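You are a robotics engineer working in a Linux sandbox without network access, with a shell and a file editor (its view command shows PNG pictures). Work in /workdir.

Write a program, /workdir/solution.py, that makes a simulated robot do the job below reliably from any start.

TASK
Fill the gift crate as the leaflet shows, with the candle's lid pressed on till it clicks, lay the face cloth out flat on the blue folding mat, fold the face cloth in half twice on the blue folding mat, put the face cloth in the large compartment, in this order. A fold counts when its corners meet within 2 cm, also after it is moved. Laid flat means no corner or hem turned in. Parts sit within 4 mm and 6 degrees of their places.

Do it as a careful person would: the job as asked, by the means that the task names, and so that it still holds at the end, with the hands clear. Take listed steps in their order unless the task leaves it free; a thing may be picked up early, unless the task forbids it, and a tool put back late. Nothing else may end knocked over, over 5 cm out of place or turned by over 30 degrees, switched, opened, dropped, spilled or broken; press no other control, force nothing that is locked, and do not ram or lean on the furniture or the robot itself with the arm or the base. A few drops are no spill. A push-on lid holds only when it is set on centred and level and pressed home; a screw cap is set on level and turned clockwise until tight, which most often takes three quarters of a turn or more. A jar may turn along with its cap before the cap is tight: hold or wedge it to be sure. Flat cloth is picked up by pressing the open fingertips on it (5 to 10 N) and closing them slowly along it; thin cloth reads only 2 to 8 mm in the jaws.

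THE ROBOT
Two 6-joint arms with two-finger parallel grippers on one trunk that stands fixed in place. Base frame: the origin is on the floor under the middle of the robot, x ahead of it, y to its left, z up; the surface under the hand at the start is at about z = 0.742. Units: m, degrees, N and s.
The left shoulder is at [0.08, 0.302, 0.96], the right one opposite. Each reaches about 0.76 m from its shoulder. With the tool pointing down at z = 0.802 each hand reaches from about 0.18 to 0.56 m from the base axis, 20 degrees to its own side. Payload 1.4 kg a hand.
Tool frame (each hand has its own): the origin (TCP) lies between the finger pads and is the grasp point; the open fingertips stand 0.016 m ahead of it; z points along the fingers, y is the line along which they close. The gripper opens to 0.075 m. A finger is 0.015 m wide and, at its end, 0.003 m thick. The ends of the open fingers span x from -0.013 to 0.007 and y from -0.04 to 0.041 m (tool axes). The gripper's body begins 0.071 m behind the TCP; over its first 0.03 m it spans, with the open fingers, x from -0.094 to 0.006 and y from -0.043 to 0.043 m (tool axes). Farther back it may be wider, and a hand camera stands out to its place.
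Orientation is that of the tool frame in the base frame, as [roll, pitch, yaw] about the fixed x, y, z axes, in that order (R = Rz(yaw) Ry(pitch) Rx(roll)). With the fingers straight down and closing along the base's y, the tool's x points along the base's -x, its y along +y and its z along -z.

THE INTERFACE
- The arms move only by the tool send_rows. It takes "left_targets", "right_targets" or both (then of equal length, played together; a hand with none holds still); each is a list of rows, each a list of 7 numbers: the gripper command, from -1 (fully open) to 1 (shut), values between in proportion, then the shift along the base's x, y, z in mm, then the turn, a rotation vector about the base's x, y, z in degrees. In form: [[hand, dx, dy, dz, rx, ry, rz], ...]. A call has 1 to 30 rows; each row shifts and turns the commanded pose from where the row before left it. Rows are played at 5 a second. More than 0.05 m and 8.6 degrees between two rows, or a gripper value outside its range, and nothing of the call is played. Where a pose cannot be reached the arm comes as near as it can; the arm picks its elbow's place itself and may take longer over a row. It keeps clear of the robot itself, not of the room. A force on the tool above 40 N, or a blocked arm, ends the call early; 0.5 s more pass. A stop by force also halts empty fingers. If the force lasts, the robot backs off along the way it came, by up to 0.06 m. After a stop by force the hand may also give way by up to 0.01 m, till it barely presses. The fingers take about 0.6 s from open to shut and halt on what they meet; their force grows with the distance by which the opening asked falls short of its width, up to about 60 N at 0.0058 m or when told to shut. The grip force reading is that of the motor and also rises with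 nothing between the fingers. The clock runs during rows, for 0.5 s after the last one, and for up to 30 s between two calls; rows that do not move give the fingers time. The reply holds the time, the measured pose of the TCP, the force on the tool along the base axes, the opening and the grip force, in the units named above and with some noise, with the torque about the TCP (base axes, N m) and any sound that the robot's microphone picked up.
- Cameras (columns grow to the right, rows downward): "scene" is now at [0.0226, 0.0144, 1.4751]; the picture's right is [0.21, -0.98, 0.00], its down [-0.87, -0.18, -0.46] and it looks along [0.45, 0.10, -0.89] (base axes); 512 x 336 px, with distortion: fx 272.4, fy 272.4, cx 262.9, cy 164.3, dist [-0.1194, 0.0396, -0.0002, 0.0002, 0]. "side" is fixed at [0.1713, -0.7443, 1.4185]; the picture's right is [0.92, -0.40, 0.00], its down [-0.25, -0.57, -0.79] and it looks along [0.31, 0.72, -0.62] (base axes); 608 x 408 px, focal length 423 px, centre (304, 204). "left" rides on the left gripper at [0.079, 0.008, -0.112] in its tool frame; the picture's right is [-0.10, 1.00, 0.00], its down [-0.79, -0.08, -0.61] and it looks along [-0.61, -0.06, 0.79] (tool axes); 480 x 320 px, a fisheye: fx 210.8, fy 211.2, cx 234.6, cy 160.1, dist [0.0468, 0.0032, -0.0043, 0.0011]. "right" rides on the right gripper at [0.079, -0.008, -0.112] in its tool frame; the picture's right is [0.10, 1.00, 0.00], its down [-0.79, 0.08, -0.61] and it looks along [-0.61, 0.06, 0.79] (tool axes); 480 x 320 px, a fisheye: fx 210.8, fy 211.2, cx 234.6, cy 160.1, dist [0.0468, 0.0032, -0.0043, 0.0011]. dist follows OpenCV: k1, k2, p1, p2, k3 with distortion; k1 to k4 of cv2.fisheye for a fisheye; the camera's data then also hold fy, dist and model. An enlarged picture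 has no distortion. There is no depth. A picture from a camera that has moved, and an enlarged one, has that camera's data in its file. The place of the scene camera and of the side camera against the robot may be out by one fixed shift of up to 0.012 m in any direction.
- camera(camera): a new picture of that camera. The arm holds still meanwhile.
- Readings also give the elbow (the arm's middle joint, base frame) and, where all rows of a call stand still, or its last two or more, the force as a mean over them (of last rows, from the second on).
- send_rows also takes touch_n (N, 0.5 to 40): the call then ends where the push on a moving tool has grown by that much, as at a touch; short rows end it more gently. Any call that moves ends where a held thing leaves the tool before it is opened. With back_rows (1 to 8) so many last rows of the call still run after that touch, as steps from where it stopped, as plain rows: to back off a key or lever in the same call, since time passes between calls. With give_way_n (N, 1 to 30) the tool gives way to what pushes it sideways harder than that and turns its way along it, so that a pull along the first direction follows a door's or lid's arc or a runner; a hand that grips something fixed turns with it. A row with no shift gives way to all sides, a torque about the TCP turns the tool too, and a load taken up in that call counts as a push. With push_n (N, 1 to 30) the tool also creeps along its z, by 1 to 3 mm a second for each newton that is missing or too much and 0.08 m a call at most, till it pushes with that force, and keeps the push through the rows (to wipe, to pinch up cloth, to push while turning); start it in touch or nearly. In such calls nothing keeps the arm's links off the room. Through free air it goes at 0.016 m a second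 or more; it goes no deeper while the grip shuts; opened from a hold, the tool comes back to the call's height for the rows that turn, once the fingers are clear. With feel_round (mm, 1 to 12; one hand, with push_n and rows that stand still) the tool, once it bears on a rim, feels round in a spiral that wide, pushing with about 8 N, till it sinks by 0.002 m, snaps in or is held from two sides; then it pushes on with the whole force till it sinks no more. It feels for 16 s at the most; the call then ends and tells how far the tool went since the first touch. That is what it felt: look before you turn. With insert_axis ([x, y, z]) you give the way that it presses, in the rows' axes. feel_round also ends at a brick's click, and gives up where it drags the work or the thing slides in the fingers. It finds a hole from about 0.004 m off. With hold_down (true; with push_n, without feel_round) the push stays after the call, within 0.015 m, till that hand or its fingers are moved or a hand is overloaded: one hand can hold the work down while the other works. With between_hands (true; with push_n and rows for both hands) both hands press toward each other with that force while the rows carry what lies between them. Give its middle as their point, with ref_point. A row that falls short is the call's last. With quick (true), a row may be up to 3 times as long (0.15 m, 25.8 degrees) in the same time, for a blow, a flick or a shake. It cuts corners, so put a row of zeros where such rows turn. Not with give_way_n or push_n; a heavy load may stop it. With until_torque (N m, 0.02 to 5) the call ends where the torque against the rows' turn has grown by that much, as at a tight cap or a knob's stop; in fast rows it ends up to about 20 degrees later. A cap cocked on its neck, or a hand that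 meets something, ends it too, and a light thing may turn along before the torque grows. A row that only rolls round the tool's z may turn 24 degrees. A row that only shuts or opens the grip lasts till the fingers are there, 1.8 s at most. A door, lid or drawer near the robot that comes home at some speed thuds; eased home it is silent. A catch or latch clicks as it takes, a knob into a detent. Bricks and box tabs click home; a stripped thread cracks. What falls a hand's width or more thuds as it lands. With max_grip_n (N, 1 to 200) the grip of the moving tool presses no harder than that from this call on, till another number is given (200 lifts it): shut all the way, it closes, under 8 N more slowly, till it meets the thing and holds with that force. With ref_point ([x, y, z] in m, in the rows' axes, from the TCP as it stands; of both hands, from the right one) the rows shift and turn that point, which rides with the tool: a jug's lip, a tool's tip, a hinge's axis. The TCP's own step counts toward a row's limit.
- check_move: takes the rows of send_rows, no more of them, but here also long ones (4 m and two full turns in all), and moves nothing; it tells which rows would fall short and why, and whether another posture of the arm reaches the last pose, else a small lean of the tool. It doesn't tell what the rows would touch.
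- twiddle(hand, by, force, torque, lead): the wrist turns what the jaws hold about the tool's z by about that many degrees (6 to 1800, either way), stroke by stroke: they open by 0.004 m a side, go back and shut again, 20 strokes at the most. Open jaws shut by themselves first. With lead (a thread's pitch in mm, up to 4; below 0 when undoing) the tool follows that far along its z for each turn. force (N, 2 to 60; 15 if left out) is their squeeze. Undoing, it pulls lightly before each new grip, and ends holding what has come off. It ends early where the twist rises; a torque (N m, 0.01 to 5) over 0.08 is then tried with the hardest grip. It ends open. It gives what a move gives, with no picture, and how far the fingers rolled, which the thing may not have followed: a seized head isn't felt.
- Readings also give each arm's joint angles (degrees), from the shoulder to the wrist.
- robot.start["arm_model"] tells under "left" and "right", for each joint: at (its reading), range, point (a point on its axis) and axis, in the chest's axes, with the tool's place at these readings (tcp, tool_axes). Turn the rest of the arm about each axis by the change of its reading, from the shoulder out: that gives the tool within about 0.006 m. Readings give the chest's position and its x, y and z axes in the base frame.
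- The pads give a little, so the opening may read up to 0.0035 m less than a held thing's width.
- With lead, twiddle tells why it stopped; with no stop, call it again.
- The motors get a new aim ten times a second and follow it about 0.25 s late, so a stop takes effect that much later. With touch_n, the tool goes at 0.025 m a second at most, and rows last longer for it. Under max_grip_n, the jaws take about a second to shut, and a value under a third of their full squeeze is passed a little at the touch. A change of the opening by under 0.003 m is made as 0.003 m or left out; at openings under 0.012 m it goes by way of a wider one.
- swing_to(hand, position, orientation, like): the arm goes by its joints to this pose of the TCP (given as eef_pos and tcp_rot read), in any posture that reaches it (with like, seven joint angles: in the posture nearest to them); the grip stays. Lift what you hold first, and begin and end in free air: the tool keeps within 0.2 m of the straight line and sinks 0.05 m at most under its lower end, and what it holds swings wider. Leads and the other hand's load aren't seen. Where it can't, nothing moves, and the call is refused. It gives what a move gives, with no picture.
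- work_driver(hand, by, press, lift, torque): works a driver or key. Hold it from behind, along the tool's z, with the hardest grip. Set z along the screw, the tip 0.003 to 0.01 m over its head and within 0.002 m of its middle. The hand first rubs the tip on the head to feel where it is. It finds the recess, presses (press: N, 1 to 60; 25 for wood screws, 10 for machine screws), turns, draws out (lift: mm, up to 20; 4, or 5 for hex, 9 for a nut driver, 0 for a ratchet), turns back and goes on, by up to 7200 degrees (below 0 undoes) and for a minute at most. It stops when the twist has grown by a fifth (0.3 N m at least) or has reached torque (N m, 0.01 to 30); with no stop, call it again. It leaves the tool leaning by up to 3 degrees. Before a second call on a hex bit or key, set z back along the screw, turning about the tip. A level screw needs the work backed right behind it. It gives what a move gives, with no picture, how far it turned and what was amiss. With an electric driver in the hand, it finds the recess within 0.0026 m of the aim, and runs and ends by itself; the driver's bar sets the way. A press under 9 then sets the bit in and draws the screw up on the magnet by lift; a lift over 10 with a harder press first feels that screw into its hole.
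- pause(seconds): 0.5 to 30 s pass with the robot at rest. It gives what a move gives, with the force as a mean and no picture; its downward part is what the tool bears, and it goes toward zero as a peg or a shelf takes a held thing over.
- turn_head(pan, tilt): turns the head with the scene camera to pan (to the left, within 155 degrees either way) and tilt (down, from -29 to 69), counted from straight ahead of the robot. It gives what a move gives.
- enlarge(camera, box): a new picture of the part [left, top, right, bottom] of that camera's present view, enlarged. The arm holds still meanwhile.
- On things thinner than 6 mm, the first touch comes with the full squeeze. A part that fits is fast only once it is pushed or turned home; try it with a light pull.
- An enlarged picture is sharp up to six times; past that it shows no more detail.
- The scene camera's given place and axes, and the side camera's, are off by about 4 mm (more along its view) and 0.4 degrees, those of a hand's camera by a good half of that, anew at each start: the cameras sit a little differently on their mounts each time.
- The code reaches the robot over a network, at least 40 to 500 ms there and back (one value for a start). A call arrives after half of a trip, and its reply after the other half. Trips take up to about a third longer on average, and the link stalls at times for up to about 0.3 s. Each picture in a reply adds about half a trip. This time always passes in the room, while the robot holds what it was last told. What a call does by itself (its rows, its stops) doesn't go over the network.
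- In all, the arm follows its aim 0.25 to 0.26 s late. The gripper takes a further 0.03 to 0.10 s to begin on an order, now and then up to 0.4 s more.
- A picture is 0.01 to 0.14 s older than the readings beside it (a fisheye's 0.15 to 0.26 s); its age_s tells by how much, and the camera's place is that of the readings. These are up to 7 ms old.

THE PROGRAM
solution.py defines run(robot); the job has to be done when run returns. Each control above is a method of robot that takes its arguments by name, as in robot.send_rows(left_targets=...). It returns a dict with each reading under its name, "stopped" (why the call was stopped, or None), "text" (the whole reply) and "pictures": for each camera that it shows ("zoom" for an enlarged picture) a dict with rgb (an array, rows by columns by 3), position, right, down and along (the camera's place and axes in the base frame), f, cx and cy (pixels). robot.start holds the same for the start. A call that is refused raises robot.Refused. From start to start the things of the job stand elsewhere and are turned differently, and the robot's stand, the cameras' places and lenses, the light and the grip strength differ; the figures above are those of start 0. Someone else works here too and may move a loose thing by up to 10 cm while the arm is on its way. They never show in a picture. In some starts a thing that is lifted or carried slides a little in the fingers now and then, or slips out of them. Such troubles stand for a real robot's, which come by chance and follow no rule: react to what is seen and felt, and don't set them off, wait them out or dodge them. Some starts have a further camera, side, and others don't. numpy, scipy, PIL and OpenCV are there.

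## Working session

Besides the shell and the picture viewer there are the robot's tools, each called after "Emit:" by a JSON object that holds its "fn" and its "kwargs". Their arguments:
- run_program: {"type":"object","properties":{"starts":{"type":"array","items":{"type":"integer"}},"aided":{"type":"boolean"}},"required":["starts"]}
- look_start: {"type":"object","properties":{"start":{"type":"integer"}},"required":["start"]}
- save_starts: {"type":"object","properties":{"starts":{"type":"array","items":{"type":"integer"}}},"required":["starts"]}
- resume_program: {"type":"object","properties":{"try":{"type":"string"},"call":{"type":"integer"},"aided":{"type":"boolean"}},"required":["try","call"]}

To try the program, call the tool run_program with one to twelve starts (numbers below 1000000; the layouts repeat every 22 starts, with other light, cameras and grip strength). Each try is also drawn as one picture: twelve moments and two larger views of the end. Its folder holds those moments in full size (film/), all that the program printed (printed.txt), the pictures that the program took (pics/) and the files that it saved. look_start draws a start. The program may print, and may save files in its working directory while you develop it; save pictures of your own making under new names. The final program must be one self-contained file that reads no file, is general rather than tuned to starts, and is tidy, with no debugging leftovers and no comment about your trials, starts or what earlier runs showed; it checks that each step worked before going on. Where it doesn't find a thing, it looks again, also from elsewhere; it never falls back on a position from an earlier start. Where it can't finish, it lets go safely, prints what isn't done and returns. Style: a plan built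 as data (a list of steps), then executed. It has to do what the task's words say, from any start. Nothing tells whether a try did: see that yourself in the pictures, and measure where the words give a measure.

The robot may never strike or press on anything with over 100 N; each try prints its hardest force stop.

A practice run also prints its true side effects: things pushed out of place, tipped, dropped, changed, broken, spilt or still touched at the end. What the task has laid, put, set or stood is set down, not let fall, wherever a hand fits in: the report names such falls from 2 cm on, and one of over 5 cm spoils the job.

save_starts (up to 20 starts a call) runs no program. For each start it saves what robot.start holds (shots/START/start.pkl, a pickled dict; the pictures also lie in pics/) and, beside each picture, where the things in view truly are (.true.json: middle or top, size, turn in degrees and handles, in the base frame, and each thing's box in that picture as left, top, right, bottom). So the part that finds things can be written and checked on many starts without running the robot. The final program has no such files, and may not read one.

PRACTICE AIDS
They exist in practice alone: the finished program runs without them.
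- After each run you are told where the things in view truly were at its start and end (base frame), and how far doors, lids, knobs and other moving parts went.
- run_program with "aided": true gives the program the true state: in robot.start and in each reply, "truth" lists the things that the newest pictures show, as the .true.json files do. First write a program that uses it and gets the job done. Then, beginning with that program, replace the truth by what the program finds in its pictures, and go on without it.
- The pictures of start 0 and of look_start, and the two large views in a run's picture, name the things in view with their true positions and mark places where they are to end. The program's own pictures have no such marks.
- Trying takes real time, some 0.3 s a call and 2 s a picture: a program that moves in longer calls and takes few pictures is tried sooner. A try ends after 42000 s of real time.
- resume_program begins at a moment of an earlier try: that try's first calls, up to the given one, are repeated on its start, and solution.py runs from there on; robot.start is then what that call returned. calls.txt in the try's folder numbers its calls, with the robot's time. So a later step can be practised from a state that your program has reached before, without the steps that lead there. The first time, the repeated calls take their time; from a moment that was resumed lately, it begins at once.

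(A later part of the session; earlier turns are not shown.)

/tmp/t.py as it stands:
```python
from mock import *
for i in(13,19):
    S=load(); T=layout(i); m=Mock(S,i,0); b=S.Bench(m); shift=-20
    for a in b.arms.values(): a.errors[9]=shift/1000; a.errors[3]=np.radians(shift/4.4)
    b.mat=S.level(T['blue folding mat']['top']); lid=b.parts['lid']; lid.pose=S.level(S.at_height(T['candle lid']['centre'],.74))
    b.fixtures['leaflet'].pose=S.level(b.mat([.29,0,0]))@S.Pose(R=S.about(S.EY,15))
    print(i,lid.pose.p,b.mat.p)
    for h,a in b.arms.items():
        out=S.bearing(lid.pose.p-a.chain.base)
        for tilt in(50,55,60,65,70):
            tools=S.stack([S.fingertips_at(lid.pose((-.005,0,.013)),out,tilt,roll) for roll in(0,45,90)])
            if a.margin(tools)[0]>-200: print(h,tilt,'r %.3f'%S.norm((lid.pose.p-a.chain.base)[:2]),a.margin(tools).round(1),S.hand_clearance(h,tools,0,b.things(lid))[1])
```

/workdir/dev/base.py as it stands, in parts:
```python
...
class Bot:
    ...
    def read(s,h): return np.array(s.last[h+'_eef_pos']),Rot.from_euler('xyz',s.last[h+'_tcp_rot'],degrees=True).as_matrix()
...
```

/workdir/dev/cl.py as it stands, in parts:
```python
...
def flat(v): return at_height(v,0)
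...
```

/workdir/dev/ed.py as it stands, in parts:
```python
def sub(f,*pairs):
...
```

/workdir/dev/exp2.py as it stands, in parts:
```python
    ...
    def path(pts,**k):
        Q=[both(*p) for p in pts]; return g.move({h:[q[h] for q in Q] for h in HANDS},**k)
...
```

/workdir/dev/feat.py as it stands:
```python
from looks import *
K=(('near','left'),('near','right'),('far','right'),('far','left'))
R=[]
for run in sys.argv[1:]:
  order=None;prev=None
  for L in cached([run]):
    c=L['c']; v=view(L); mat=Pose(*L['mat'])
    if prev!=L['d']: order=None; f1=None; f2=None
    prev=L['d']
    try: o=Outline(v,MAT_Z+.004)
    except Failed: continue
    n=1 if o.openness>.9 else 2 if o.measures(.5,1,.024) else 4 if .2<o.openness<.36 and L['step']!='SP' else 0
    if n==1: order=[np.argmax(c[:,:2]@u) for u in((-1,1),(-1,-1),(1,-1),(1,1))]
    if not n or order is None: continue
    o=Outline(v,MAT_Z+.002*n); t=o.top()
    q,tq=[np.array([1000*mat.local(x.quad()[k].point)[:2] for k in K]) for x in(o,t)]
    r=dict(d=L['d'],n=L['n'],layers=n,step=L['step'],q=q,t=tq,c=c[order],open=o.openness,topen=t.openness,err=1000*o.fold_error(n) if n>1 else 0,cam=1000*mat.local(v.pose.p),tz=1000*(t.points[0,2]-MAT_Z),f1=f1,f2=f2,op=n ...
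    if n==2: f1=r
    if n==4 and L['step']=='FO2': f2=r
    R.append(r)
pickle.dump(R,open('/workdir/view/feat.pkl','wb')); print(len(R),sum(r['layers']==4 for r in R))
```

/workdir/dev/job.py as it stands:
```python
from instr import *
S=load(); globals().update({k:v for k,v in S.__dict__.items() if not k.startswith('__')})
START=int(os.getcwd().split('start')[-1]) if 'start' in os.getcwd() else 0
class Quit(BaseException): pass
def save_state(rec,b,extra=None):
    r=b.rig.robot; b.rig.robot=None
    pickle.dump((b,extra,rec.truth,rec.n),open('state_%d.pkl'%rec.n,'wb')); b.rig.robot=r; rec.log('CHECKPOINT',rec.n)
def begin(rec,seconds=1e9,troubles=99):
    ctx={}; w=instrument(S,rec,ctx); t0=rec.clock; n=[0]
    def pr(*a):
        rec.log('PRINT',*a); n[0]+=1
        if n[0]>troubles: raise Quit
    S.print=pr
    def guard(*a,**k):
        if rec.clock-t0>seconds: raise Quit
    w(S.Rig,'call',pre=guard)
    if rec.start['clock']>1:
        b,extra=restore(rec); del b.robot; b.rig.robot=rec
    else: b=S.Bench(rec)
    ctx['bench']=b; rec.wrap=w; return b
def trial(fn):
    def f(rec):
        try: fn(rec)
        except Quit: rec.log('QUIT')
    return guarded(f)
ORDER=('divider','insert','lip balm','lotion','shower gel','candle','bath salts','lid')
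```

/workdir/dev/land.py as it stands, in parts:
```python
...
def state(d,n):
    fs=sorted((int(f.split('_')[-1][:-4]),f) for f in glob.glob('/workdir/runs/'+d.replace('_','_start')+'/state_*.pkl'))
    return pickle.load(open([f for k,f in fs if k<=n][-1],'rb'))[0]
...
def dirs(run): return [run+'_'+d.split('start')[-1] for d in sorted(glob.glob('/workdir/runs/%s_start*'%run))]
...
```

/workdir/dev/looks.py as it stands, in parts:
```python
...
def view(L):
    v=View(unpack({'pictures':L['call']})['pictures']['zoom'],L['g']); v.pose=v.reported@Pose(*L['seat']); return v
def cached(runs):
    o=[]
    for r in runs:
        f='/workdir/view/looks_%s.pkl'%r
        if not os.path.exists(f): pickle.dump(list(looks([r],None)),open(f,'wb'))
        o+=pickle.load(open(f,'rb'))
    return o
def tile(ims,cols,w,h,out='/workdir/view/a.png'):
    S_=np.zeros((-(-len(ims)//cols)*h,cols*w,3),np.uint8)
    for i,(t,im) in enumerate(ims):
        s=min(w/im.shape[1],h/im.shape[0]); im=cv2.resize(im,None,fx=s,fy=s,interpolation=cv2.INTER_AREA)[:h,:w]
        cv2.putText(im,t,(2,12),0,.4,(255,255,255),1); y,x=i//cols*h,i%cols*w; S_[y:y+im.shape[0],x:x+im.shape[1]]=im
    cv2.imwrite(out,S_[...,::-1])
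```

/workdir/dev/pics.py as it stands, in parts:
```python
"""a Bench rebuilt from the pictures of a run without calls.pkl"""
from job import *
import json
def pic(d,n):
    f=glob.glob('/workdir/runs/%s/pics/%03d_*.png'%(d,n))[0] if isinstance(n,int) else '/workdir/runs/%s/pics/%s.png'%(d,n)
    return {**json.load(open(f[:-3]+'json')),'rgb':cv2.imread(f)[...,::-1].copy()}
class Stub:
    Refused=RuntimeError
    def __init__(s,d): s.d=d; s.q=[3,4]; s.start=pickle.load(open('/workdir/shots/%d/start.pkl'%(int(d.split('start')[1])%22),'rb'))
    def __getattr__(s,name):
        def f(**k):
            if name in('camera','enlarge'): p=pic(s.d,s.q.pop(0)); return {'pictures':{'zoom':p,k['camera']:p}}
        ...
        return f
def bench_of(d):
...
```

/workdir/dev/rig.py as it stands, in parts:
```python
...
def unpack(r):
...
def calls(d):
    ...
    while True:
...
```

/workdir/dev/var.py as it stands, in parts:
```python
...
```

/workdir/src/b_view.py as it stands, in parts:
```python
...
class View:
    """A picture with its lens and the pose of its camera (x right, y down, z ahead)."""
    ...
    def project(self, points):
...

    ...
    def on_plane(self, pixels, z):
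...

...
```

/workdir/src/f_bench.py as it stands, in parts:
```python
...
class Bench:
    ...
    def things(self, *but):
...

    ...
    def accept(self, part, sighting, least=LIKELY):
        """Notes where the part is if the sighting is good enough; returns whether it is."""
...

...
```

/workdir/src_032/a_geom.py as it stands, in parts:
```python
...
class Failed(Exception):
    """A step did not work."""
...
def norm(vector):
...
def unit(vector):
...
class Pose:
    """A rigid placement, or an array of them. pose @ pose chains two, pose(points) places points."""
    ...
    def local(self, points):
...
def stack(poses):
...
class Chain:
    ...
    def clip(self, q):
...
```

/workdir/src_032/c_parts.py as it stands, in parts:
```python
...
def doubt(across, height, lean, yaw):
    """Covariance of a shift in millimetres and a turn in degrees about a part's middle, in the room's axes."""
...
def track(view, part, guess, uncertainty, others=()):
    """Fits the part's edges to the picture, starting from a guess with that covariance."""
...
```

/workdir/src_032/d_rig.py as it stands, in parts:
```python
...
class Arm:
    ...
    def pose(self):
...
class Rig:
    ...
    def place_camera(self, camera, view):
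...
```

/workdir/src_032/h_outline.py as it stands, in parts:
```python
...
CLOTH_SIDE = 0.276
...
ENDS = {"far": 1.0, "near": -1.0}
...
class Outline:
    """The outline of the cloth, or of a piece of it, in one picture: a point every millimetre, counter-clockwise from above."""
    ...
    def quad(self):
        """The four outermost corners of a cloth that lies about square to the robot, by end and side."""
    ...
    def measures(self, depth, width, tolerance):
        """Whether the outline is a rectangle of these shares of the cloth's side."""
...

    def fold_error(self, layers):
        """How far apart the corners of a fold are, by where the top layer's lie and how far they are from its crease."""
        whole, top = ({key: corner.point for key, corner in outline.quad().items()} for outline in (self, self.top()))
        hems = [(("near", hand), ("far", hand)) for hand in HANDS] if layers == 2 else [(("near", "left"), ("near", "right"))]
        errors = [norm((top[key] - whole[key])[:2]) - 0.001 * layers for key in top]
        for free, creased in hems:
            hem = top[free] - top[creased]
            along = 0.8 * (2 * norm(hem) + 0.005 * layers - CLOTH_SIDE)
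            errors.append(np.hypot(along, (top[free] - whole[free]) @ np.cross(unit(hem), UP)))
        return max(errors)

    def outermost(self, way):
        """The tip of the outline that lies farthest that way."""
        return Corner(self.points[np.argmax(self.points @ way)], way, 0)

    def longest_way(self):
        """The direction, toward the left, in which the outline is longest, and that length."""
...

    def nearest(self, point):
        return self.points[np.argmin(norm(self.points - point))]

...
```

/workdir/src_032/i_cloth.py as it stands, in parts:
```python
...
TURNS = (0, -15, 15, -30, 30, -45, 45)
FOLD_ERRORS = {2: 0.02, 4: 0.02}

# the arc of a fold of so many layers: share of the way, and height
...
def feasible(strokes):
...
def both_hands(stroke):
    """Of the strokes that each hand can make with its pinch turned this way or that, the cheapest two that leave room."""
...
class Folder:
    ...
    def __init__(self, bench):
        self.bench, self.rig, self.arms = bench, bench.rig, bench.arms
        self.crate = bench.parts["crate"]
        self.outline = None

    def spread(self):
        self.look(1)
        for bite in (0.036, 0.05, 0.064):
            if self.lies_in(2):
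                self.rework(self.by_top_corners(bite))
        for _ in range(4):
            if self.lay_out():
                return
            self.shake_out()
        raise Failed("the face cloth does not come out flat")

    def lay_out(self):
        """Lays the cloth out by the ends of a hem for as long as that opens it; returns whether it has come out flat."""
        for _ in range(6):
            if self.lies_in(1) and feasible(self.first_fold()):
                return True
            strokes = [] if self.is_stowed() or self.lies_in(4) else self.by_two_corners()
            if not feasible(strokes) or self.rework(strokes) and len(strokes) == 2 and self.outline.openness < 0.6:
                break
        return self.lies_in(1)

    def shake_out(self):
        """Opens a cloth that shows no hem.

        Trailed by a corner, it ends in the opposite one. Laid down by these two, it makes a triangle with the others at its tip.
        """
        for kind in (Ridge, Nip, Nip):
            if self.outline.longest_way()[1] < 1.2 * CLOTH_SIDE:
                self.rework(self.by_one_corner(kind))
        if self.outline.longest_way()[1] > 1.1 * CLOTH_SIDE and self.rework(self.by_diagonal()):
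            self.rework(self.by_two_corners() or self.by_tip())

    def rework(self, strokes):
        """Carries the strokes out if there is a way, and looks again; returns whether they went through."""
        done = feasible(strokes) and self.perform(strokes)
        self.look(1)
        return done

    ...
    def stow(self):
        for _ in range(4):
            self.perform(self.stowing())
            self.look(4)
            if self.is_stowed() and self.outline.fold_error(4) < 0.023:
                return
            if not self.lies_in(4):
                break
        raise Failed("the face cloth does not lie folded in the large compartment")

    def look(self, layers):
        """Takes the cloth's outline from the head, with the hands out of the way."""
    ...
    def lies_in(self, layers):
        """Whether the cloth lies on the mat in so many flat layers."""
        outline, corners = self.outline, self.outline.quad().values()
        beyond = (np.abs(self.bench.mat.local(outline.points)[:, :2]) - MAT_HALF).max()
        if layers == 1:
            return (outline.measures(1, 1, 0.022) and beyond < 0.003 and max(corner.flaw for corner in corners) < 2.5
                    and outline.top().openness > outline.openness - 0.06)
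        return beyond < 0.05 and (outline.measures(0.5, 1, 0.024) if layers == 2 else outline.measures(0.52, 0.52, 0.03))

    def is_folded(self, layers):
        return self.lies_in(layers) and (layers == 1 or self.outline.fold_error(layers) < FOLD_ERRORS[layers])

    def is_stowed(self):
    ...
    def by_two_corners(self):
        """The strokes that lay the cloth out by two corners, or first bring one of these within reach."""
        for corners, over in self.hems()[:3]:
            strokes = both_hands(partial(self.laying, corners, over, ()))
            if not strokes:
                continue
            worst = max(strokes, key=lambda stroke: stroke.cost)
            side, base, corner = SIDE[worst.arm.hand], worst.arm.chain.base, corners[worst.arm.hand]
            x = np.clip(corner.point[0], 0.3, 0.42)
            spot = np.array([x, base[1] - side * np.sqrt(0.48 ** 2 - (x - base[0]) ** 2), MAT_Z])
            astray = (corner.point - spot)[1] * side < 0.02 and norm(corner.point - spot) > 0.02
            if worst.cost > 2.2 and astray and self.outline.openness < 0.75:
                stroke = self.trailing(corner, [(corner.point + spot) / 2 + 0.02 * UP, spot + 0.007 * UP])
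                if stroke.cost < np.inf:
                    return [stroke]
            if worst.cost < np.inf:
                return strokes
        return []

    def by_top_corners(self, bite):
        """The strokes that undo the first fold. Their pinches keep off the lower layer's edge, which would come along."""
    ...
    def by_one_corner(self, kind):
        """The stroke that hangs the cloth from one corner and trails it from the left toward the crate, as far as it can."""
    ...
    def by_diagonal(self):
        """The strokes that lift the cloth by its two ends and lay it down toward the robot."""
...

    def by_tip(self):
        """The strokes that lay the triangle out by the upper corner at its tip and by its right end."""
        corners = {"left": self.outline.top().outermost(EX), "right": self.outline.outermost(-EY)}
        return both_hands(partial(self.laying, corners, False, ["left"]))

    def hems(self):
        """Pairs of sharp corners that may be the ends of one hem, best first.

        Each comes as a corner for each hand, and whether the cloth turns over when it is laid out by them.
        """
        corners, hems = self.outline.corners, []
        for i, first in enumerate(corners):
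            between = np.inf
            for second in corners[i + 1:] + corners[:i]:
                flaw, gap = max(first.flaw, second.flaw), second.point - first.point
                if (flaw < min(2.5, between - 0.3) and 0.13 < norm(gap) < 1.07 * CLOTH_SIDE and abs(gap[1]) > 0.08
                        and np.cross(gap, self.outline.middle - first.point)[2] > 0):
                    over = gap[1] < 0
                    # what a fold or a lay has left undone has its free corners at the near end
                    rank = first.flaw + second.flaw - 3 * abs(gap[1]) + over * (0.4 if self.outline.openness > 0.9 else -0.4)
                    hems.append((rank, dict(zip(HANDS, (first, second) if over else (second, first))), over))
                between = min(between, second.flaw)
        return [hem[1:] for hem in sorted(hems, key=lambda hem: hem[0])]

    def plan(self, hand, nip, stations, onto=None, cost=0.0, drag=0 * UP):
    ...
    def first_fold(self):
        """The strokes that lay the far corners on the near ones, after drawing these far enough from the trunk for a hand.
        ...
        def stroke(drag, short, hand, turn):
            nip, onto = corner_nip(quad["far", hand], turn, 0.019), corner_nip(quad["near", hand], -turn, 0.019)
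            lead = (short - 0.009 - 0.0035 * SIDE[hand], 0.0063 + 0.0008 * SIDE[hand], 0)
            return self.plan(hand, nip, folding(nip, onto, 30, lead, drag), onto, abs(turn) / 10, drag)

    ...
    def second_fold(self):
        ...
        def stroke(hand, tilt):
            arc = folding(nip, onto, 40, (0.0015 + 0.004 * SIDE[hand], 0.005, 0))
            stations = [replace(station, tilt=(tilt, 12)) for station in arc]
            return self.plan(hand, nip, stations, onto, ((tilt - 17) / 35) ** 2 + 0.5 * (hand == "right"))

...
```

```bash
cd /workdir && python3 - <<'E'
import sys; sys.path.insert(0,'dev')
from ed import sub
s=open('src/h_outline.py').read()
a=s.index('    def fold_error'); b=s.index('    def outermost')
s=s[:a]+'''    def scatter(self, corner, z):
        """How far apart the top layer's corner, which is that high, and those that stick out from under it are."""
        turning = self.turning(0, 3)
        tips = self.points[(turning == ndimage.maximum_filter1d(turning, 5, mode="wrap")) & (turning > 28)
                           & (self.normals @ corner.outward > 0.85) & (norm(self.points - corner.point) < 0.085)]
        top, *seen = self.view.on_plane(self.view.project(np.r_[[corner.point], tips]), z)
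        tips = np.array([top] + [tip for tip, raised in zip(tips, seen) if norm(raised - top) > 0.004])[:, :2]
        return norm(tips[:, None] - tips).max() - 0.002

    def fold_error(self, layers):
        """How far apart the corners of a fold are, by those that show and by how far the top one is from its crease."""
        whole, top, errors = self.quad(), self.top().quad(), []
        hems = [(("near", hand), ("far", hand)) for hand in HANDS] if layers == 2 else [(("near", "left"), ("near", "right"))]
        for free, creased in hems:
            hem = top[free].point - top[creased].point
            along = 0.8 * (2 * norm(hem) + 0.005 * layers - CLOTH_SIDE)
            across = (top[free].point - whole[free].point) @ np.cross(unit(hem), UP)
            errors += [np.hypot(along, 0.8 * across), self.scatter(top[free], MAT_Z + 0.005 * layers)]
        return max(errors)

'''+s[b:]
open('src/h_outline.py','w').write(s)
E
cd dev; python3 feat.py 022 023 024 029 030 031 033 | tail -1; cat > t3.py <<'E'
from t import *
for st in('FO2','ST'): print(st,' '.join('%.0f:%.0f'%x[:2] for x in rows if x[-1]['step']==st and x[0]<70))
o=[]
for r in R:
    if r['layers']==2 and r['step']=='FO1': A,B,C,D=r['c'][:,:2]; o.append((max(norm(A-D),norm(B-C)),r['err']))
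print('F1',' '.join('%.0f:%.0f'%x for x in sorted(o,reverse=True)))
E
python3 t3.py; cat > t4.py <<'E'
from pics import *
for s in (1012,1013,1015,1016,1017,1018,1021,1025,1031,1032):
    d='032_start%d'%s; b,r=bench_of(d); N=sorted(int(os.path.basename(f)[:3]) for f in glob.glob('/workdir/runs/%s/pics/*_scene.png'%d))[-3:]; out=[]
    for n,L in zip(N,(2,4,4)):
        v=b.rig.place_camera('scene',View(pic(d,n+1),b.rig.gains['scene'])); o=Outline(v,MAT_Z+L*.002)
        out.append('%.0f'%(1000*o.fold_error(L)))
    print(s,' '.join(out),end=' | ')
E
python3 t4.py
```

```text
338 146
FO2 41:40 39:17 35:33 35:34 34:35 33:33 32:24 30:15 30:22 28:28 28:25 28:25 27:21 27:23 24:24 24:14 23:19 23:18 22:24 22:21 21:24 21:16 20:21 20:8 19:11 19:20 19:18 19:19 18:20 18:19 18:8 17:15 17:21 16:14 16:13 16:13 15:15 14:15 14:13 14:13 14:13 13:12 13:10 13:16 13:11 13:15 13:11 13:9 12:9 12:16 12:10 12:12 12:14 11:12 11:9 11:11 11:13 11:12 11:13 10:9 10:11 10:8 9:8 9:11 9:6 9:10 9:8 8:8 8:13 6:11
ST 63:48 62:61 60:60 50:33 50:34 48:45 47:35 45:45 44:44 43:41 42:46 40:35 39:36 38:15 36:19 36:19 33:33 32:33 32:22 29:25 28:30 27:9 27:19 26:18 25:24 25:24 24:21 23:27 21:22 20:18 20:21 20:18 20:23 19:17 19:15 18:27 18:31 18:13 17:16 17:36 17:14 17:17 17:6 17:17 16:13 16:14 16:22 16:15 16:18 16:16 16:15 15:15 14:14 14:13 14:11 14:13 14:15 13:14 13:14 13:9 13:11 13:13 13:11 12:16 12:16 11:10 11:10 11:12 11:11 11:12 10:11 10:11 9:11
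F1 29:27 21:12 19:23 18:17 17:12 17:17 17:15 16:29 16:18 15:15 15:14 15:12 15:11 14:16 14:11 14:13 14:12 13:12 13:16 13:11 13:10 13:9 13:8 13:10 12:10 12:10 12:9 12:9 12:8 12:14 12:9 11:14 11:11 11:7 11:8 11:14 11:11 11:9 11:8 11:7 10:8 10:15 10:8 10:7 10:10 10:10 10:8 9:8 9:7 9:6 9:7 9:15 9:10 9:10 9:6 9:15 9:8 8:13 8:7 8:7 8:7 8:6 7:9 7:8 7:5 7:5 7:10 7:7 7:4 7:4 7:11 7:5 6:13 5:6 5:5 5:6 5:5 5:2 4:3 4:5 4:2 2:7
1012 8 10 15 | 1013 5 11 17 | 1015 8 10 10 | 1016 10 23 27 | 1017 7 10 14 | 1018 11 11 17 | 1021 10 13 60 | 1025 3 11 13 | 1031 9 10 13 | 1032 6 11 10 | 
```

```bash
cd /workdir/dev && cat > t4.py <<'E'
from pics import *
from looks import tile,cached,view
from t import R
ims=[]
def draw(name,v,L):
    o=Outline(v,MAT_Z+L*.002); im=np.uint8(np.clip(v.rgb,0,1)*255).copy(); t=o.top()
    for x in v.project(np.r_[o.points,t.points]): cv2.circle(im,tuple(x.astype(int).tolist()),0,(255,255,255))
    for h in HANDS[:4//L]:
        c=t.quad()['near',h]; tu=o.turning(0,3)
        for x in v.project(o.points[(tu==ndimage.maximum_filter1d(tu,5,mode='wrap'))&(tu>28)&(o.normals@c.outward>.85)&(norm(o.points-c.point)<.085)]): cv2.circle(im,tuple(x.astype(int).tolist()),4,(0,255,0))
    ims.append((name,im))
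for s in (1017,1021):
    d='032_start%d'%s; b,r=bench_of(d); n=sorted(int(os.path.basename(f)[:3]) for f in glob.glob('/workdir/runs/%s/pics/*_scene.png'%d))[-1]
    draw(d,b.rig.place_camera('scene',View(pic(d,n+1),b.rig.gains['scene'])),4)
for r in R:
    if r['layers']==2 and r['step']=='FO1' and r['err']>22:
        for L in cached([r['d'][:3]]):
            if (L['d'],L['n'])==(r['d'],r['n']): draw(r['d']+' %.0f'%r['err'],view(L),2)
tile(ims,3,420,400)
E
python3 t4.py
```

```text
(no output)
```

View /workdir/view/a.png

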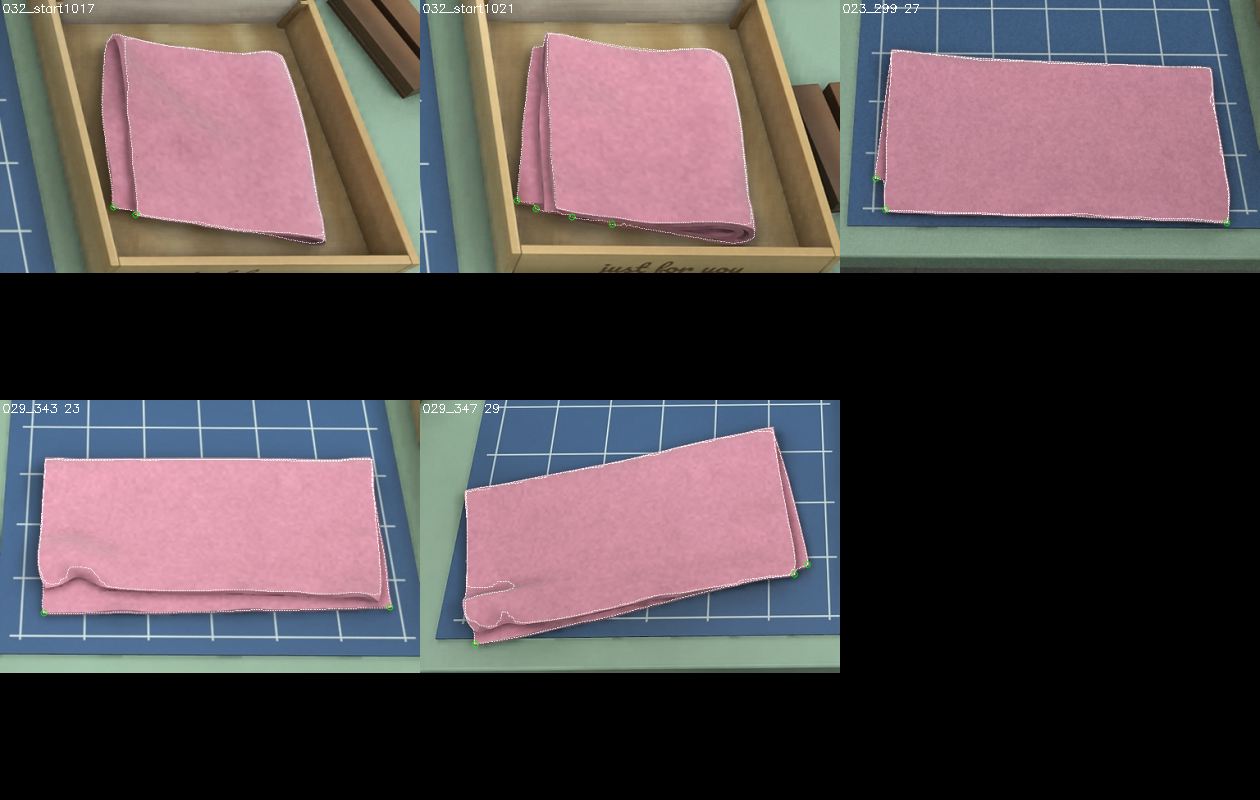

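```bash
cd /workdir && python3 - <<'E'
import sys; sys.path.insert(0,'dev')
from ed import sub
sub('src/h_outline.py','''        tips = self.points[(turning == ndimage.maximum_filter1d(turning, 5, mode="wrap")) & (turning > 28)
                           & (self.normals @ corner.outward > 0.85) & (norm(self.points - corner.point) < 0.085)]
''','''        sharp = (turning == ndimage.maximum_filter1d(turning, 5, mode="wrap")) & (turning > 24 + 600 * norm(self.points - corner.point))
        tips = self.points[sharp & (self.normals @ corner.outward > 0.85)]
''')
E
cd dev; python3 feat.py 022 023 024 029 030 031 033 | tail -1; python3 t3.py | head -2; cat > t4.py <<'E'
from pics import *
for s in (1012,1013,1015,1016,1017,1018,1021,1025,1031,1032):
    d='032_start%d'%s; b,r=bench_of(d); N=sorted(int(os.path.basename(f)[:3]) for f in glob.glob('/workdir/runs/%s/pics/*_scene.png'%d))[-3:]; out=[]
    for n,L in zip(N,(2,4,4)):
        v=b.rig.place_camera('scene',View(pic(d,n+1),b.rig.gains['scene'])); o=Outline(v,MAT_Z+L*.002)
        out.append('%.0f'%(1000*o.fold_error(L)))
    print(s,' '.join(out),end=' | ')
E
python3 t4.py
```

```text
338 146
FO2 41:40 39:17 35:33 35:34 34:29 33:33 32:24 30:15 30:22 28:28 28:25 28:25 27:21 27:23 24:24 24:14 23:19 23:18 22:24 22:21 21:24 21:16 20:21 20:8 19:11 19:20 19:18 19:19 18:20 18:19 18:8 17:15 17:21 16:14 16:13 16:13 15:15 14:12 14:13 14:13 14:13 13:12 13:10 13:16 13:11 13:15 13:11 13:9 12:9 12:16 12:10 12:8 12:14 11:12 11:9 11:11 11:13 11:12 11:13 10:9 10:11 10:8 9:8 9:11 9:6 9:10 9:8 8:8 8:13 6:11
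ST 63:48 62:61 60:42 50:33 50:34 48:45 47:35 45:16 44:44 43:41 42:22 40:35 39:36 38:15 36:19 36:19 33:33 32:29 32:22 29:25 28:30 27:9 27:19 26:18 25:24 25:24 24:21 23:27 21:22 20:18 20:21 20:18 20:23 19:17 19:15 18:27 18:17 18:13 17:16 17:10 17:14 17:17 17:6 17:17 16:13 16:14 16:22 16:15 16:18 16:16 16:15 15:15 14:14 14:13 14:11 14:13 14:15 13:14 13:14 13:9 13:11 13:13 13:11 12:16 12:16 11:10 11:10 11:12 11:11 11:12 10:11 10:11 9:11
1012 8 10 15 | 1013 5 11 17 | 1015 8 10 10 | 1016 10 23 17 | 1017 7 10 14 | 1018 11 11 17 | 1021 10 13 34 | 1025 3 11 13 | 1031 9 10 13 | 1032 6 11 10 | 
```

```bash
cd /workdir/dev && for r in 024 029 030 031 033; do python3 var.py $r | grep -E "F2.*F2|F1.*F1" | sed 's/| V.*//' | cut -c1-420; done
```

```text
309 S0.33 S0.99 | F1 (1,2)(-5,11) e10 !: a hand was stopped on its way  | F2 (1,2)(-5,11) e9 !: a hand was stopped on its way  | F2 (1,2)(-4,11) e7 !: a hand was stopped on its way 
313 S0.33 S1.00 | F1 (3,4)(-8,12) e16 ! fold the  in half: the corners  S0.51 S0.99 | F1 (2,2)(-4,10) e9 | F2 (1,2)(2,19)(6,13)z3/24 e114
315 S0.33 S0.99 | F1 (2,0)(-6,8) e8 | F2 (2,3)(-4,27)(-6,24)z3/20 e121 | F2 (60,-159)(59,-202)(58,-218)z12/3 ! fold the  in half again: the co S0.38
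316 S0.34 S0.53 S0.99 | F1 (2,3)(-7,10) e10 | F2 (1,3)(4,34)(5,30)z3/20 e129 | F2 (42,-143)(49,-197)(51,-206)z6/3 ! fold the  in half again: the co S0.38
318 S0.32 S1.00 | F1 (2,2)(-3,7) e7 | F2 (1,2)(-2,20)(-2,9)z3/19 e111 | F2 (36,-151)(31,-193)(30,-200)z2/3 ! fold the  in half again: the co S0.38 S0.48
321 S0.34 S1.00 | F1 (2,7)(-9,15) e13 | F2 (3,9)(-6,24)(-1,27)z3/19 e124 | F2 (5,-27)(0,-80)(9,-91)z25/3 ! fold the  in half again: the co S0.33 S0.46 !: the jaws did not get hold of i
323 S0.33 S1.00 | F1 (5,5)(-7,12) e12 | F2 (4,8)(6,34)(6,33)z3/19 e120 | F2 (44,-139)(48,-187)(51,-198)z2/3 ! fold the  in half again: the co S0.37
329 S0.33 S1.00 | F1 (-2,-1)(-5,7) e7 | F2 (-2,-1)(-2,29)(-6,20)z3/18 e122 | F2 (37,-175)(33,-229)(30,-232)z20/3 ! fold the  in half again: the co S0.39 S0.37
335 S0.33 S1.00 | F1 (5,9)(-8,13) e16 ! fold the  in half: the corners  S0.52 S1.00 | F1 (3,4)(1,13) e11 | F2 (3,3)(2,4)(8,-3)z3/21 e6 | ST (1,6)(-4,-2)(-5,-13)z7/26 e19 !All steps are done.
343 S0.34 S1.00 | F1 (6,7)(2,13) e16 ! fold the  in half: the corners  S0.52 S0.99 | F1 (19,-2)(3,13) e23 ! fold the  in half: the corners  S0.53 !: the jaws did not get hold of i S0.51
346 S0.33 S1.00 | F1 (0,4)(-13,8) e11 !: the jaws did not get hold of i | F2 (1,3)(-6,7) e5 | F2 (1,3)(-2,-4)(7,-9)z3/23 e12 | ST (-1,7)(-4,-11)(-1,-19)z7/27 e26 !All steps are done.
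347 S0.33 S0.48 S1.00 | F1 (7,-7)(-11,12) e29 ! fold the  in half: the corners  S0.52 S0.99 S1.00 | F1 (1,3)(-3,13) e13
358 S0.31 S0.99 S1.00 | F1 (-15,-3)(-13,17) e13 | F2 (-15,-2)(-3,7)(13,-3)z3/21 e32 | F2 (-15,-3)(-25,4) e14 ! fold the  in half again: there  S0.52 !: out of reach S0.52 S0.58 S0.62 S0.63
```

```bash
cd /workdir/dev && cat > seq.py <<'E'
"""seq.py RUN [starts]: every head look at the cloth, top-down, with true corners"""
from looks import *
run=sys.argv[1]; sel={a.split(':')[0]:(a.split(':')+['0-999'])[1] for a in sys.argv[2:]}; ims=[]; cnt={}
for L in cached([run]):
    s=L['d'][4:]; cnt[s]=k=cnt.get(s,-1)+1
    if s not in sel: continue
    a,b_=map(int,sel[s].split('-'))
    if not a<=k<=b_: continue
    v=view(L); mat=Pose(*L['mat']); m=mat.local(v.on_plane(v.size/2,MAT_Z)); W=208; r=np.linspace(.21,-.21,W)
    P=mat(np.stack(np.broadcast_arrays(m[0]+r[:,None],m[1]+r[None],.005),-1)); px=np.float32(v.project(P))
    im=np.uint8(np.clip(v.rgb,0,1)*255).copy()
    for q,c in zip(v.project(mat(L['c']/1000)),((255,0,0),(0,255,0),(255,255,0),(0,255,255))): cv2.circle(im,tuple(q.astype(int).tolist()),4,c,-1)
    ims.append(('%s/%d #%d %s'%(s,k,L['n'],L['step']),cv2.remap(cv2.GaussianBlur(im,(0,0),.7),px[...,0],px[...,1],cv2.INTER_LINEAR)))
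tile(ims,int(os.environ.get('C',7)),208,208)
E
python3 seq.py 033 413; grep -E "quad|by_|PRINT" ../runs/033_start413/log.txt | tail -9 | cut -c1-260
```

```text
[198 389s]   by_tip len 379
[212 419s]   quad [[-112, 158], [-107, -115], [149, -120], [161, 133]] area 0.94 corners [(161, 133, 0.2), (-112, 158, 0.1), (-105, -116, 3.4), (149, -120, 1.9)]
[212 419s]   by_two_corners len 381
[221 438s] PRINT face cloth: the jaws did not get the layers that they should
[226 444s]   quad [[-99, 162], [-107, -110], [158, -121], [168, 135]] area 0.96 corners [(168, 135, 0.1), (-99, 162, 0.5), (-107, -110, 3.4), (158, -121, 2.5), (161, -105, 3.0)]
[226 444s]   by_two_corners len 383
[226 444s]   by_diagonal len 383
[242 475s]   quad [[-94, 216], [-120, -115], [81, 34], [-3, 167]] area 0.48 corners [(-89, 220, 1.6), (90, 43, 0.5)]
[242 475s]   by_two_corners len 338
```

View /workdir/view/a.png

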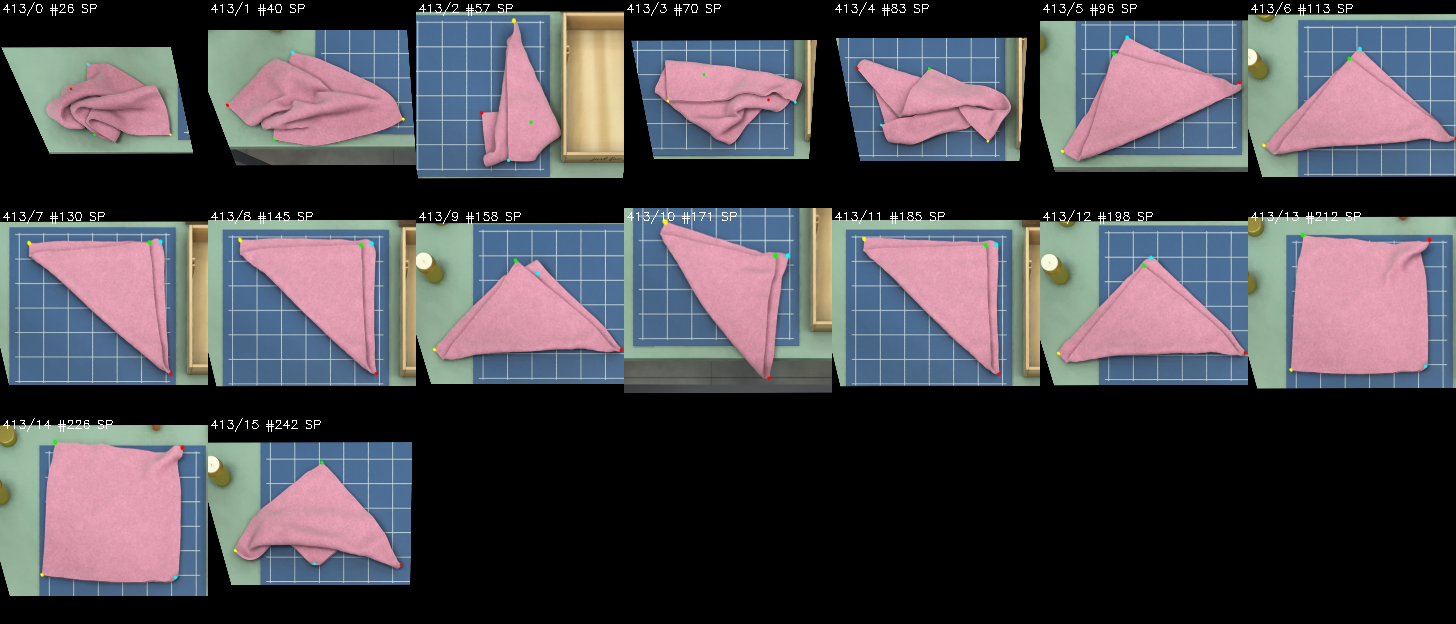

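```bash
cd /workdir && grep -n "^HANDS\|^SIDE\|OTHER" src/*.py | head; python3 - <<'E'
import sys; sys.path.insert(0,'dev')
from ed import sub
sub('src/h_outline.py','''    def nearest(self, point):''','''    def triangle(self):
        """The left and right ends and the upper corner at the tip, if the cloth lies doubled along its diagonal."""
        way, length = self.longest_way()
        left, right = self.outermost(way), self.outermost(-way)
        across = np.cross(unit(left.point - right.point), UP)
        across *= np.sign((self.middle - left.point) @ across)
        heights = (self.points - left.point) @ across
        if length > 1.1 * CLOTH_SIDE and heights.min() > -0.04 and heights.max() > 0.13 and 0.42 < self.openness < 0.64:
            return left, self.top().outermost(across), right
        return None

    def nearest(self, point):''')
s=open('src/i_cloth.py').read()
a=s.index('    def spread'); b=s.index('    def rework')
s=s[:a]+'''    def spread(self):
        self.look(1)
        self.near_misses = 0
        for bite in (0.036, 0.05, 0.064):
            if self.lies_in(2):
                self.rework(self.by_top_corners(bite))
        for _ in range(4):
            if self.lay_out():
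                return
            self.shake_out()
        raise Failed("the face cloth does not come out flat")

    def lay_out(self):
        """Lays the cloth out by the ends of a hem for as long as that opens it; returns whether it has come out flat."""
        for _ in range(6):
            if self.lies_in(1) and feasible(self.first_fold()):
                return True
            self.near_misses += self.outline.openness > 0.9
            strokes = [] if self.is_stowed() or self.lies_in(4) else self.by_tip() or self.by_two_corners()
            if not feasible(strokes) or self.rework(strokes) and len(strokes) == 2 and self.outline.openness < 0.6:
                break
        return self.lies_in(1)

    def shake_out(self):
        """Opens a cloth that shows no hem.

        Trailed by a corner, it ends in the opposite one. Laid down by these two, it makes a triangle with the others at its tip.
        """
        for kind in (Ridge, Nip, Nip):
            self.rework(self.by_one_corner(kind))
            if self.outline.longest_way()[1] > 1.2 * CLOTH_SIDE:
                break
        if self.outline.longest_way()[1] > 1.1 * CLOTH_SIDE and not self.by_tip():
            self.rework(self.by_diagonal())

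'''+s[b:]
a=s.index('    def by_tip'); b=s.index('    def hems')
s=s[:a]+'''    def by_tip(self):
        """The strokes that lay a triangle out by the upper corner at its tip and by one of its ends."""
        triangle = self.outline.triangle()
        hems = [(triangle[1:], "left"), (triangle[:2], "right")] if triangle else []
        for (left, right), on_top in hems:
            gap = left.point - right.point
            over = np.cross(gap, self.outline.middle - right.point)[2] < 0
            strokes = both_hands(partial(self.laying, {"left": left, "right": right}, over, [on_top])) if gap[1] > 0.12 else []
            if feasible(strokes):
                return strokes
        return []

'''+s[b:]
open('src/i_cloth.py','w').write(s)
sub('src/i_cloth.py','''        self.outline = None
''','''        self.outline, self.near_misses = None, 0
''','''        """Whether the cloth lies on the mat in so many flat layers."""''','''        """Whether the cloth lies on the mat in so many flat layers. Each lay leaves its corners a little more pleated."""''',
'''            return (outline.measures(1, 1, 0.022) and beyond < 0.003 and max(corner.flaw for corner in corners) < 2.5
                    and outline.top().openness > outline.openness - 0.06)''',
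'''            return (outline.measures(1, 1, 0.022) and beyond < 0.003 and outline.top().openness > outline.openness - 0.06
                    and max(corner.flaw for corner in corners) < 2.5 + 0.5 * min(self.near_misses, 3))''',
'''        return [hem[1:] for hem in sorted(hems, key=lambda hem: hem[0])]
''','''        hems = [hem[1:] for hem in sorted(hems, key=lambda hem: hem[0])[:3]]
        if self.outline.openness > 0.8:
            hems += [({hand: self.outline.quad()[end, hand] for hand in HANDS}, end == "near") for end in ENDS]
        return hems
''','in self.hems()[:3]:','in self.hems():',
'FOLD_ERRORS = {2: 0.02, 4: 0.02}\n','FOLD_ERROR = 0.019\n','FOLD_ERRORS[layers]','FOLD_ERROR',
'self.outline.fold_error(4) < 0.023','self.outline.fold_error(4) < FOLD_ERROR + 0.003',
'lead = (short - 0.009 - 0.0035 * SIDE[hand], 0.0063 + 0.0008 * SIDE[hand], 0)','lead = (short - 0.0112 - 0.003 * SIDE[hand], 0.0068 + 0.0008 * SIDE[hand], 0)',
'(0.0015 + 0.004 * SIDE[hand], 0.005, 0)','(0.0045 + 0.004 * SIDE[hand], 0.0075, 0)')
sub('src/h_outline.py','"""The left and right ends and the upper corner at the tip, if','"""The left end, the upper corner at the tip and the right end, if')
E
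cat dev/job.py | head -90
```

```text
src/a_geom.py:17:HANDS = ("left", "right")
src/a_geom.py:18:SIDE = {"left": 1.0, "right": -1.0}
from instr import *
S=load(); globals().update({k:v for k,v in S.__dict__.items() if not k.startswith('__')})
START=int(os.getcwd().split('start')[-1]) if 'start' in os.getcwd() else 0
class Quit(BaseException): pass
def save_state(rec,b,extra=None):
    r=b.rig.robot; b.rig.robot=None
    pickle.dump((b,extra,rec.truth,rec.n),open('state_%d.pkl'%rec.n,'wb')); b.rig.robot=r; rec.log('CHECKPOINT',rec.n)
def begin(rec,seconds=1e9,troubles=99):
    ctx={}; w=instrument(S,rec,ctx); t0=rec.clock; n=[0]
    def pr(*a):
        rec.log('PRINT',*a); n[0]+=1
        if n[0]>troubles: raise Quit
    S.print=pr
    def guard(*a,**k):
        if rec.clock-t0>seconds: raise Quit
    w(S.Rig,'call',pre=guard)
    if rec.start['clock']>1:
        b,extra=restore(rec); del b.robot; b.rig.robot=rec
    else: b=S.Bench(rec)
    ctx['bench']=b; rec.wrap=w; return b
def trial(fn):
    def f(rec):
        try: fn(rec)
        except Quit: rec.log('QUIT')
    return guarded(f)
ORDER=('divider','insert','lip balm','lotion','shower gel','candle','bath salts','lid')
```

```bash
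cd /workdir && grep -n "^def track" -A48 src/c_parts.py; grep -n "^def doubt" -A6 src/*.py; cat > dev/t4.py <<'E'
from pics import *
from looks import calls,dirs,state,unpack
for d in dirs('030')+dirs('031'):
    C=calls('/workdir/runs/'+d.replace('_','_start')); b=state(d,10**6)
    if not b.parts['lid'].seated_in: continue
    n=max(i for i,c in enumerate(C) if c and c[0]=='camera' and c[1]['camera']=='scene')-1
    v=b.rig.place_camera('scene',View(unpack(C[n][2])['pictures']['zoom'],b.rig.gains['scene'])); cr=b.parts['crate']
    b.accept(cr,track(v,cr,cr.pose,doubt(5,1,0,4),b.things())); o=[]
    for name in FITS:
        p=b.parts[name]; s=track(v,p,p.pose,doubt(1.5,1.5,1,0),b.things()); o.append('%s %.2f/%.0f'%(name[:3],s.quality,1000*norm(s.pose(2*p.middle)-p.pose(2*p.middle))))
    print(d,*o)
E
cd dev; python3 t4.py
```

```text
225:def track(view, part, guess, uncertainty, others=()):
226-    """Fits the part's edges to the picture, starting from a guess with that covariance."""
227-    spread, twist = np.linalg.cholesky(uncertainty), np.zeros(6)
228-    others = [other for other in others if other is not part and other.pose is not None]
229-    for share, tolerance in ((1, 0), (0.3, 0), (0, 3.0), (0, 2.0), (0, 1.5), (0, 1.5)):
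230-        slope, gaps = edge_profiles(view, part, guess, twist, others, spread * share)
231-        if slope is None:
232-            return Sighting(guess, 0.0, len(part.hull))
233-        if share:
234-            twist = twist + best_twist(slope, gaps, spread * share)
235-            continue
236-        gap = gaps[:, gaps.shape[1] // 2]
237-        blur = np.maximum(1, 0.00025 * norm(slope[:, :3]))
238-        weighted = slope.T * np.maximum(1 - (gap / (1.5 * tolerance * blur)) ** 2, 0) ** 2 / (1.5 * blur) ** 2
239-        prior = np.linalg.inv(uncertainty)
240-        twist = twist + np.linalg.solve(weighted @ slope + prior, weighted @ gap - prior @ twist)
241-    return Sighting(displaced(part, guess, twist), (np.abs(gap) < 1.3 * blur).sum() / (len(gap) + 10), len(gap))
242-
243-
244-# colours that may be mistaken for one another
245-LOOKALIKES = {"cork": ("wood",), "orange": ("wood", "cork"), "gold": ("wood", "cork", "gold"), "white": ("wood", "white")}
246-
247-
248-def silhouette(view, points):
249-    mask = np.zeros(view.rgb.shape[:2], np.uint8)
250-    return cv2.fillConvexPoly(mask, cv2.convexHull(np.rint(view.project(points)).astype(np.int32)), 1) > 0
251-
252-
253-def resting_poses(part, fallen):
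254-    """The ways in which the part may stand or lie on the table, with its middle over the origin."""
255-    if fallen:
256-        return [part.resting(UP * TABLE_Z, about(UP, yaw) @ about(EX, 90)) for yaw in range(0, 360, 12 if part.round else 8)]
257-    yaws = {"crate": range(-30, 31, 5), "divider": range(-90, 90, 6), "insert": range(-90, 90, 9)}
258-    return [level(UP * (TABLE_Z + HOLDER_FLOOR * (part.name == "divider")), yaw) for yaw in yaws.get(part.name, [0])]
259-
260-
261-def half_turns(part, pose, upright):
262-    """The pose, and the other poses that give the part about the same outline."""
263-    axes = {"crate": [], "divider": [], "lid": [], "insert": [UP, EX, EY]}.get(part.name, [EY])
264-    poses = [pose] + [displaced(part, pose, np.r_[0, 0, 0, np.pi * pose.R @ axis]) for axis in axes]
265-    return [pose for pose in poses if pose.lean < 45 or not upright]
266-
267-
268-def rough_poses(view, part, others, fallen):
269-    """Poses at which the part's outline fits a patch of its colour, best first."""
270-    mask = view.mask(part.colour) & ~view.mask("table")
271-    for other in others:
272-        if other is not part and other.pose is not None and other.colour in LOOKALIKES.get(part.colour, ()):
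273-            mask &= ~silhouette(view, other.pose(other.hull))
src/c_parts.py:170:def doubt(across, height, lean, yaw):
src/c_parts.py-171-    """Covariance of a shift in millimetres and a turn in degrees about a part's middle, in the room's axes."""
src/c_parts.py-172-    return np.diag(np.r_[np.array([across, across, height]) / 1000, np.radians([lean, lean, yaw])] ** 2 + 1e-12)
src/c_parts.py-173-
src/c_parts.py-174-
src/c_parts.py-175-def displaced(part, pose, twist):
src/c_parts.py-176-    middle, turn = pose(part.middle), rotation(twist[3:])
030_352 div 0.84/1 ins 0.49/0 lid 0.51/1 sho 0.87/1 lot 0.67/1 lip 0.70/1 bat 0.65/2 can 0.81/2
030_355 div 0.85/0 ins 0.54/0 lid 0.52/2 sho 0.91/1 lot 0.85/1 lip 0.77/1 bat 0.76/1 can 0.53/1
030_356 div 0.85/0 ins 0.53/0 lid 0.60/2 sho 0.91/1 lot 0.86/1 lip 0.80/2 bat 0.75/1 can 0.66/1
030_357 div 0.81/0 ins 0.58/0 lid 0.54/3 sho 0.89/1 lot 0.73/1 lip 0.73/1 bat 0.76/1 can 0.69/1
030_358 div 0.82/1 ins 0.46/1 lid 0.54/2 sho 0.90/1 lot 0.87/1 lip 0.79/1 bat 0.73/2 can 0.57/2
030_361 div 0.70/0 ins 0.45/1 lid 0.63/3 sho 0.91/2 lot 0.73/2 lip 0.73/2 bat 0.66/2 can 0.73/3
030_363 div 0.88/0 ins 0.58/0 lid 0.53/2 sho 0.88/1 lot 0.87/0 lip 0.73/1 bat 0.65/1 can 0.53/1
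030_365 div 0.68/1 ins 0.50/0 lid 0.56/2 sho 0.86/1 lot 0.74/1 lip 0.65/1 bat 0.77/1 can 0.66/1
030_366 div 0.84/0 ins 0.49/0 lid 0.56/2 sho 0.83/1 lot 0.69/1 lip 0.62/1 bat 0.74/1 can 0.69/1
030_371 div 0.78/0 ins 0.46/0 lid 0.61/2 sho 0.88/1 lot 0.74/1 lip 0.79/1 bat 0.79/2 can 0.83/1
030_372 div 0.84/0 ins 0.55/1 lid 0.58/2 sho 0.87/0 lot 0.83/1 lip 0.77/1 bat 0.72/2 can 0.55/1
031_374 div 0.82/0 ins 0.49/0 lid 0.54/1 sho 0.86/1 lot 0.70/1 lip 0.72/1 bat 0.70/2 can 0.78/2
031_375 div 0.84/0 ins 0.48/0 lid 0.55/1 sho 0.87/1 lot 0.73/1 lip 0.67/2 bat 0.78/1 can 0.71/0
031_381 div 0.74/0 ins 0.45/0 lid 0.61/2 sho 0.84/1 lot 0.69/1 lip 0.62/1 bat 0.66/1 can 0.82/1
031_382 div 0.83/0 ins 0.49/1 lid 0.51/2 sho 0.86/0 lot 0.86/1 lip 0.74/0 bat 0.74/1 can 0.45/1
031_384 div 0.83/0 ins 0.47/1 lid 0.58/2 sho 0.83/1 lot 0.72/1 lip 0.67/1 bat 0.59/1 can 0.84/1
031_386 div 0.79/0 ins 0.46/0 lid 0.56/3 sho 0.89/1 lot 0.83/1 lip 0.59/1 bat 0.86/1 can 0.73/1
031_387 div 0.79/1 ins 0.42/1 lid 0.22/2 sho 0.88/1 lot 0.64/1 lip 0.56/1 bat 0.66/3 can 0.23/2
031_389 div 0.82/0 ins 0.56/1 lid 0.51/3 sho 0.90/1 lot 0.79/1 lip 0.78/1 bat 0.66/2 can 0.61/3
031_390 div 0.76/0 ins 0.51/0 lid 0.56/1 sho 0.85/1 lot 0.71/0 lip 0.63/2 bat 0.82/2 can 0.71/0
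031_391 div 0.89/0 ins 0.50/0 lid 0.54/2 sho 0.85/0 lot 0.89/0 lip 0.79/1 bat 0.72/2 can 0.64/1
031_392 div 0.87/0 ins 0.58/0 lid 0.54/2 sho 0.87/1 lot 0.75/1 lip 0.72/2 bat 0.66/2 can 0.59/1
031_395 div 0.83/0 ins 0.45/0 lid 0.57/2 sho 0.85/1 lot 0.72/1 lip 0.63/1 bat 0.67/1 can 0.83/1
```

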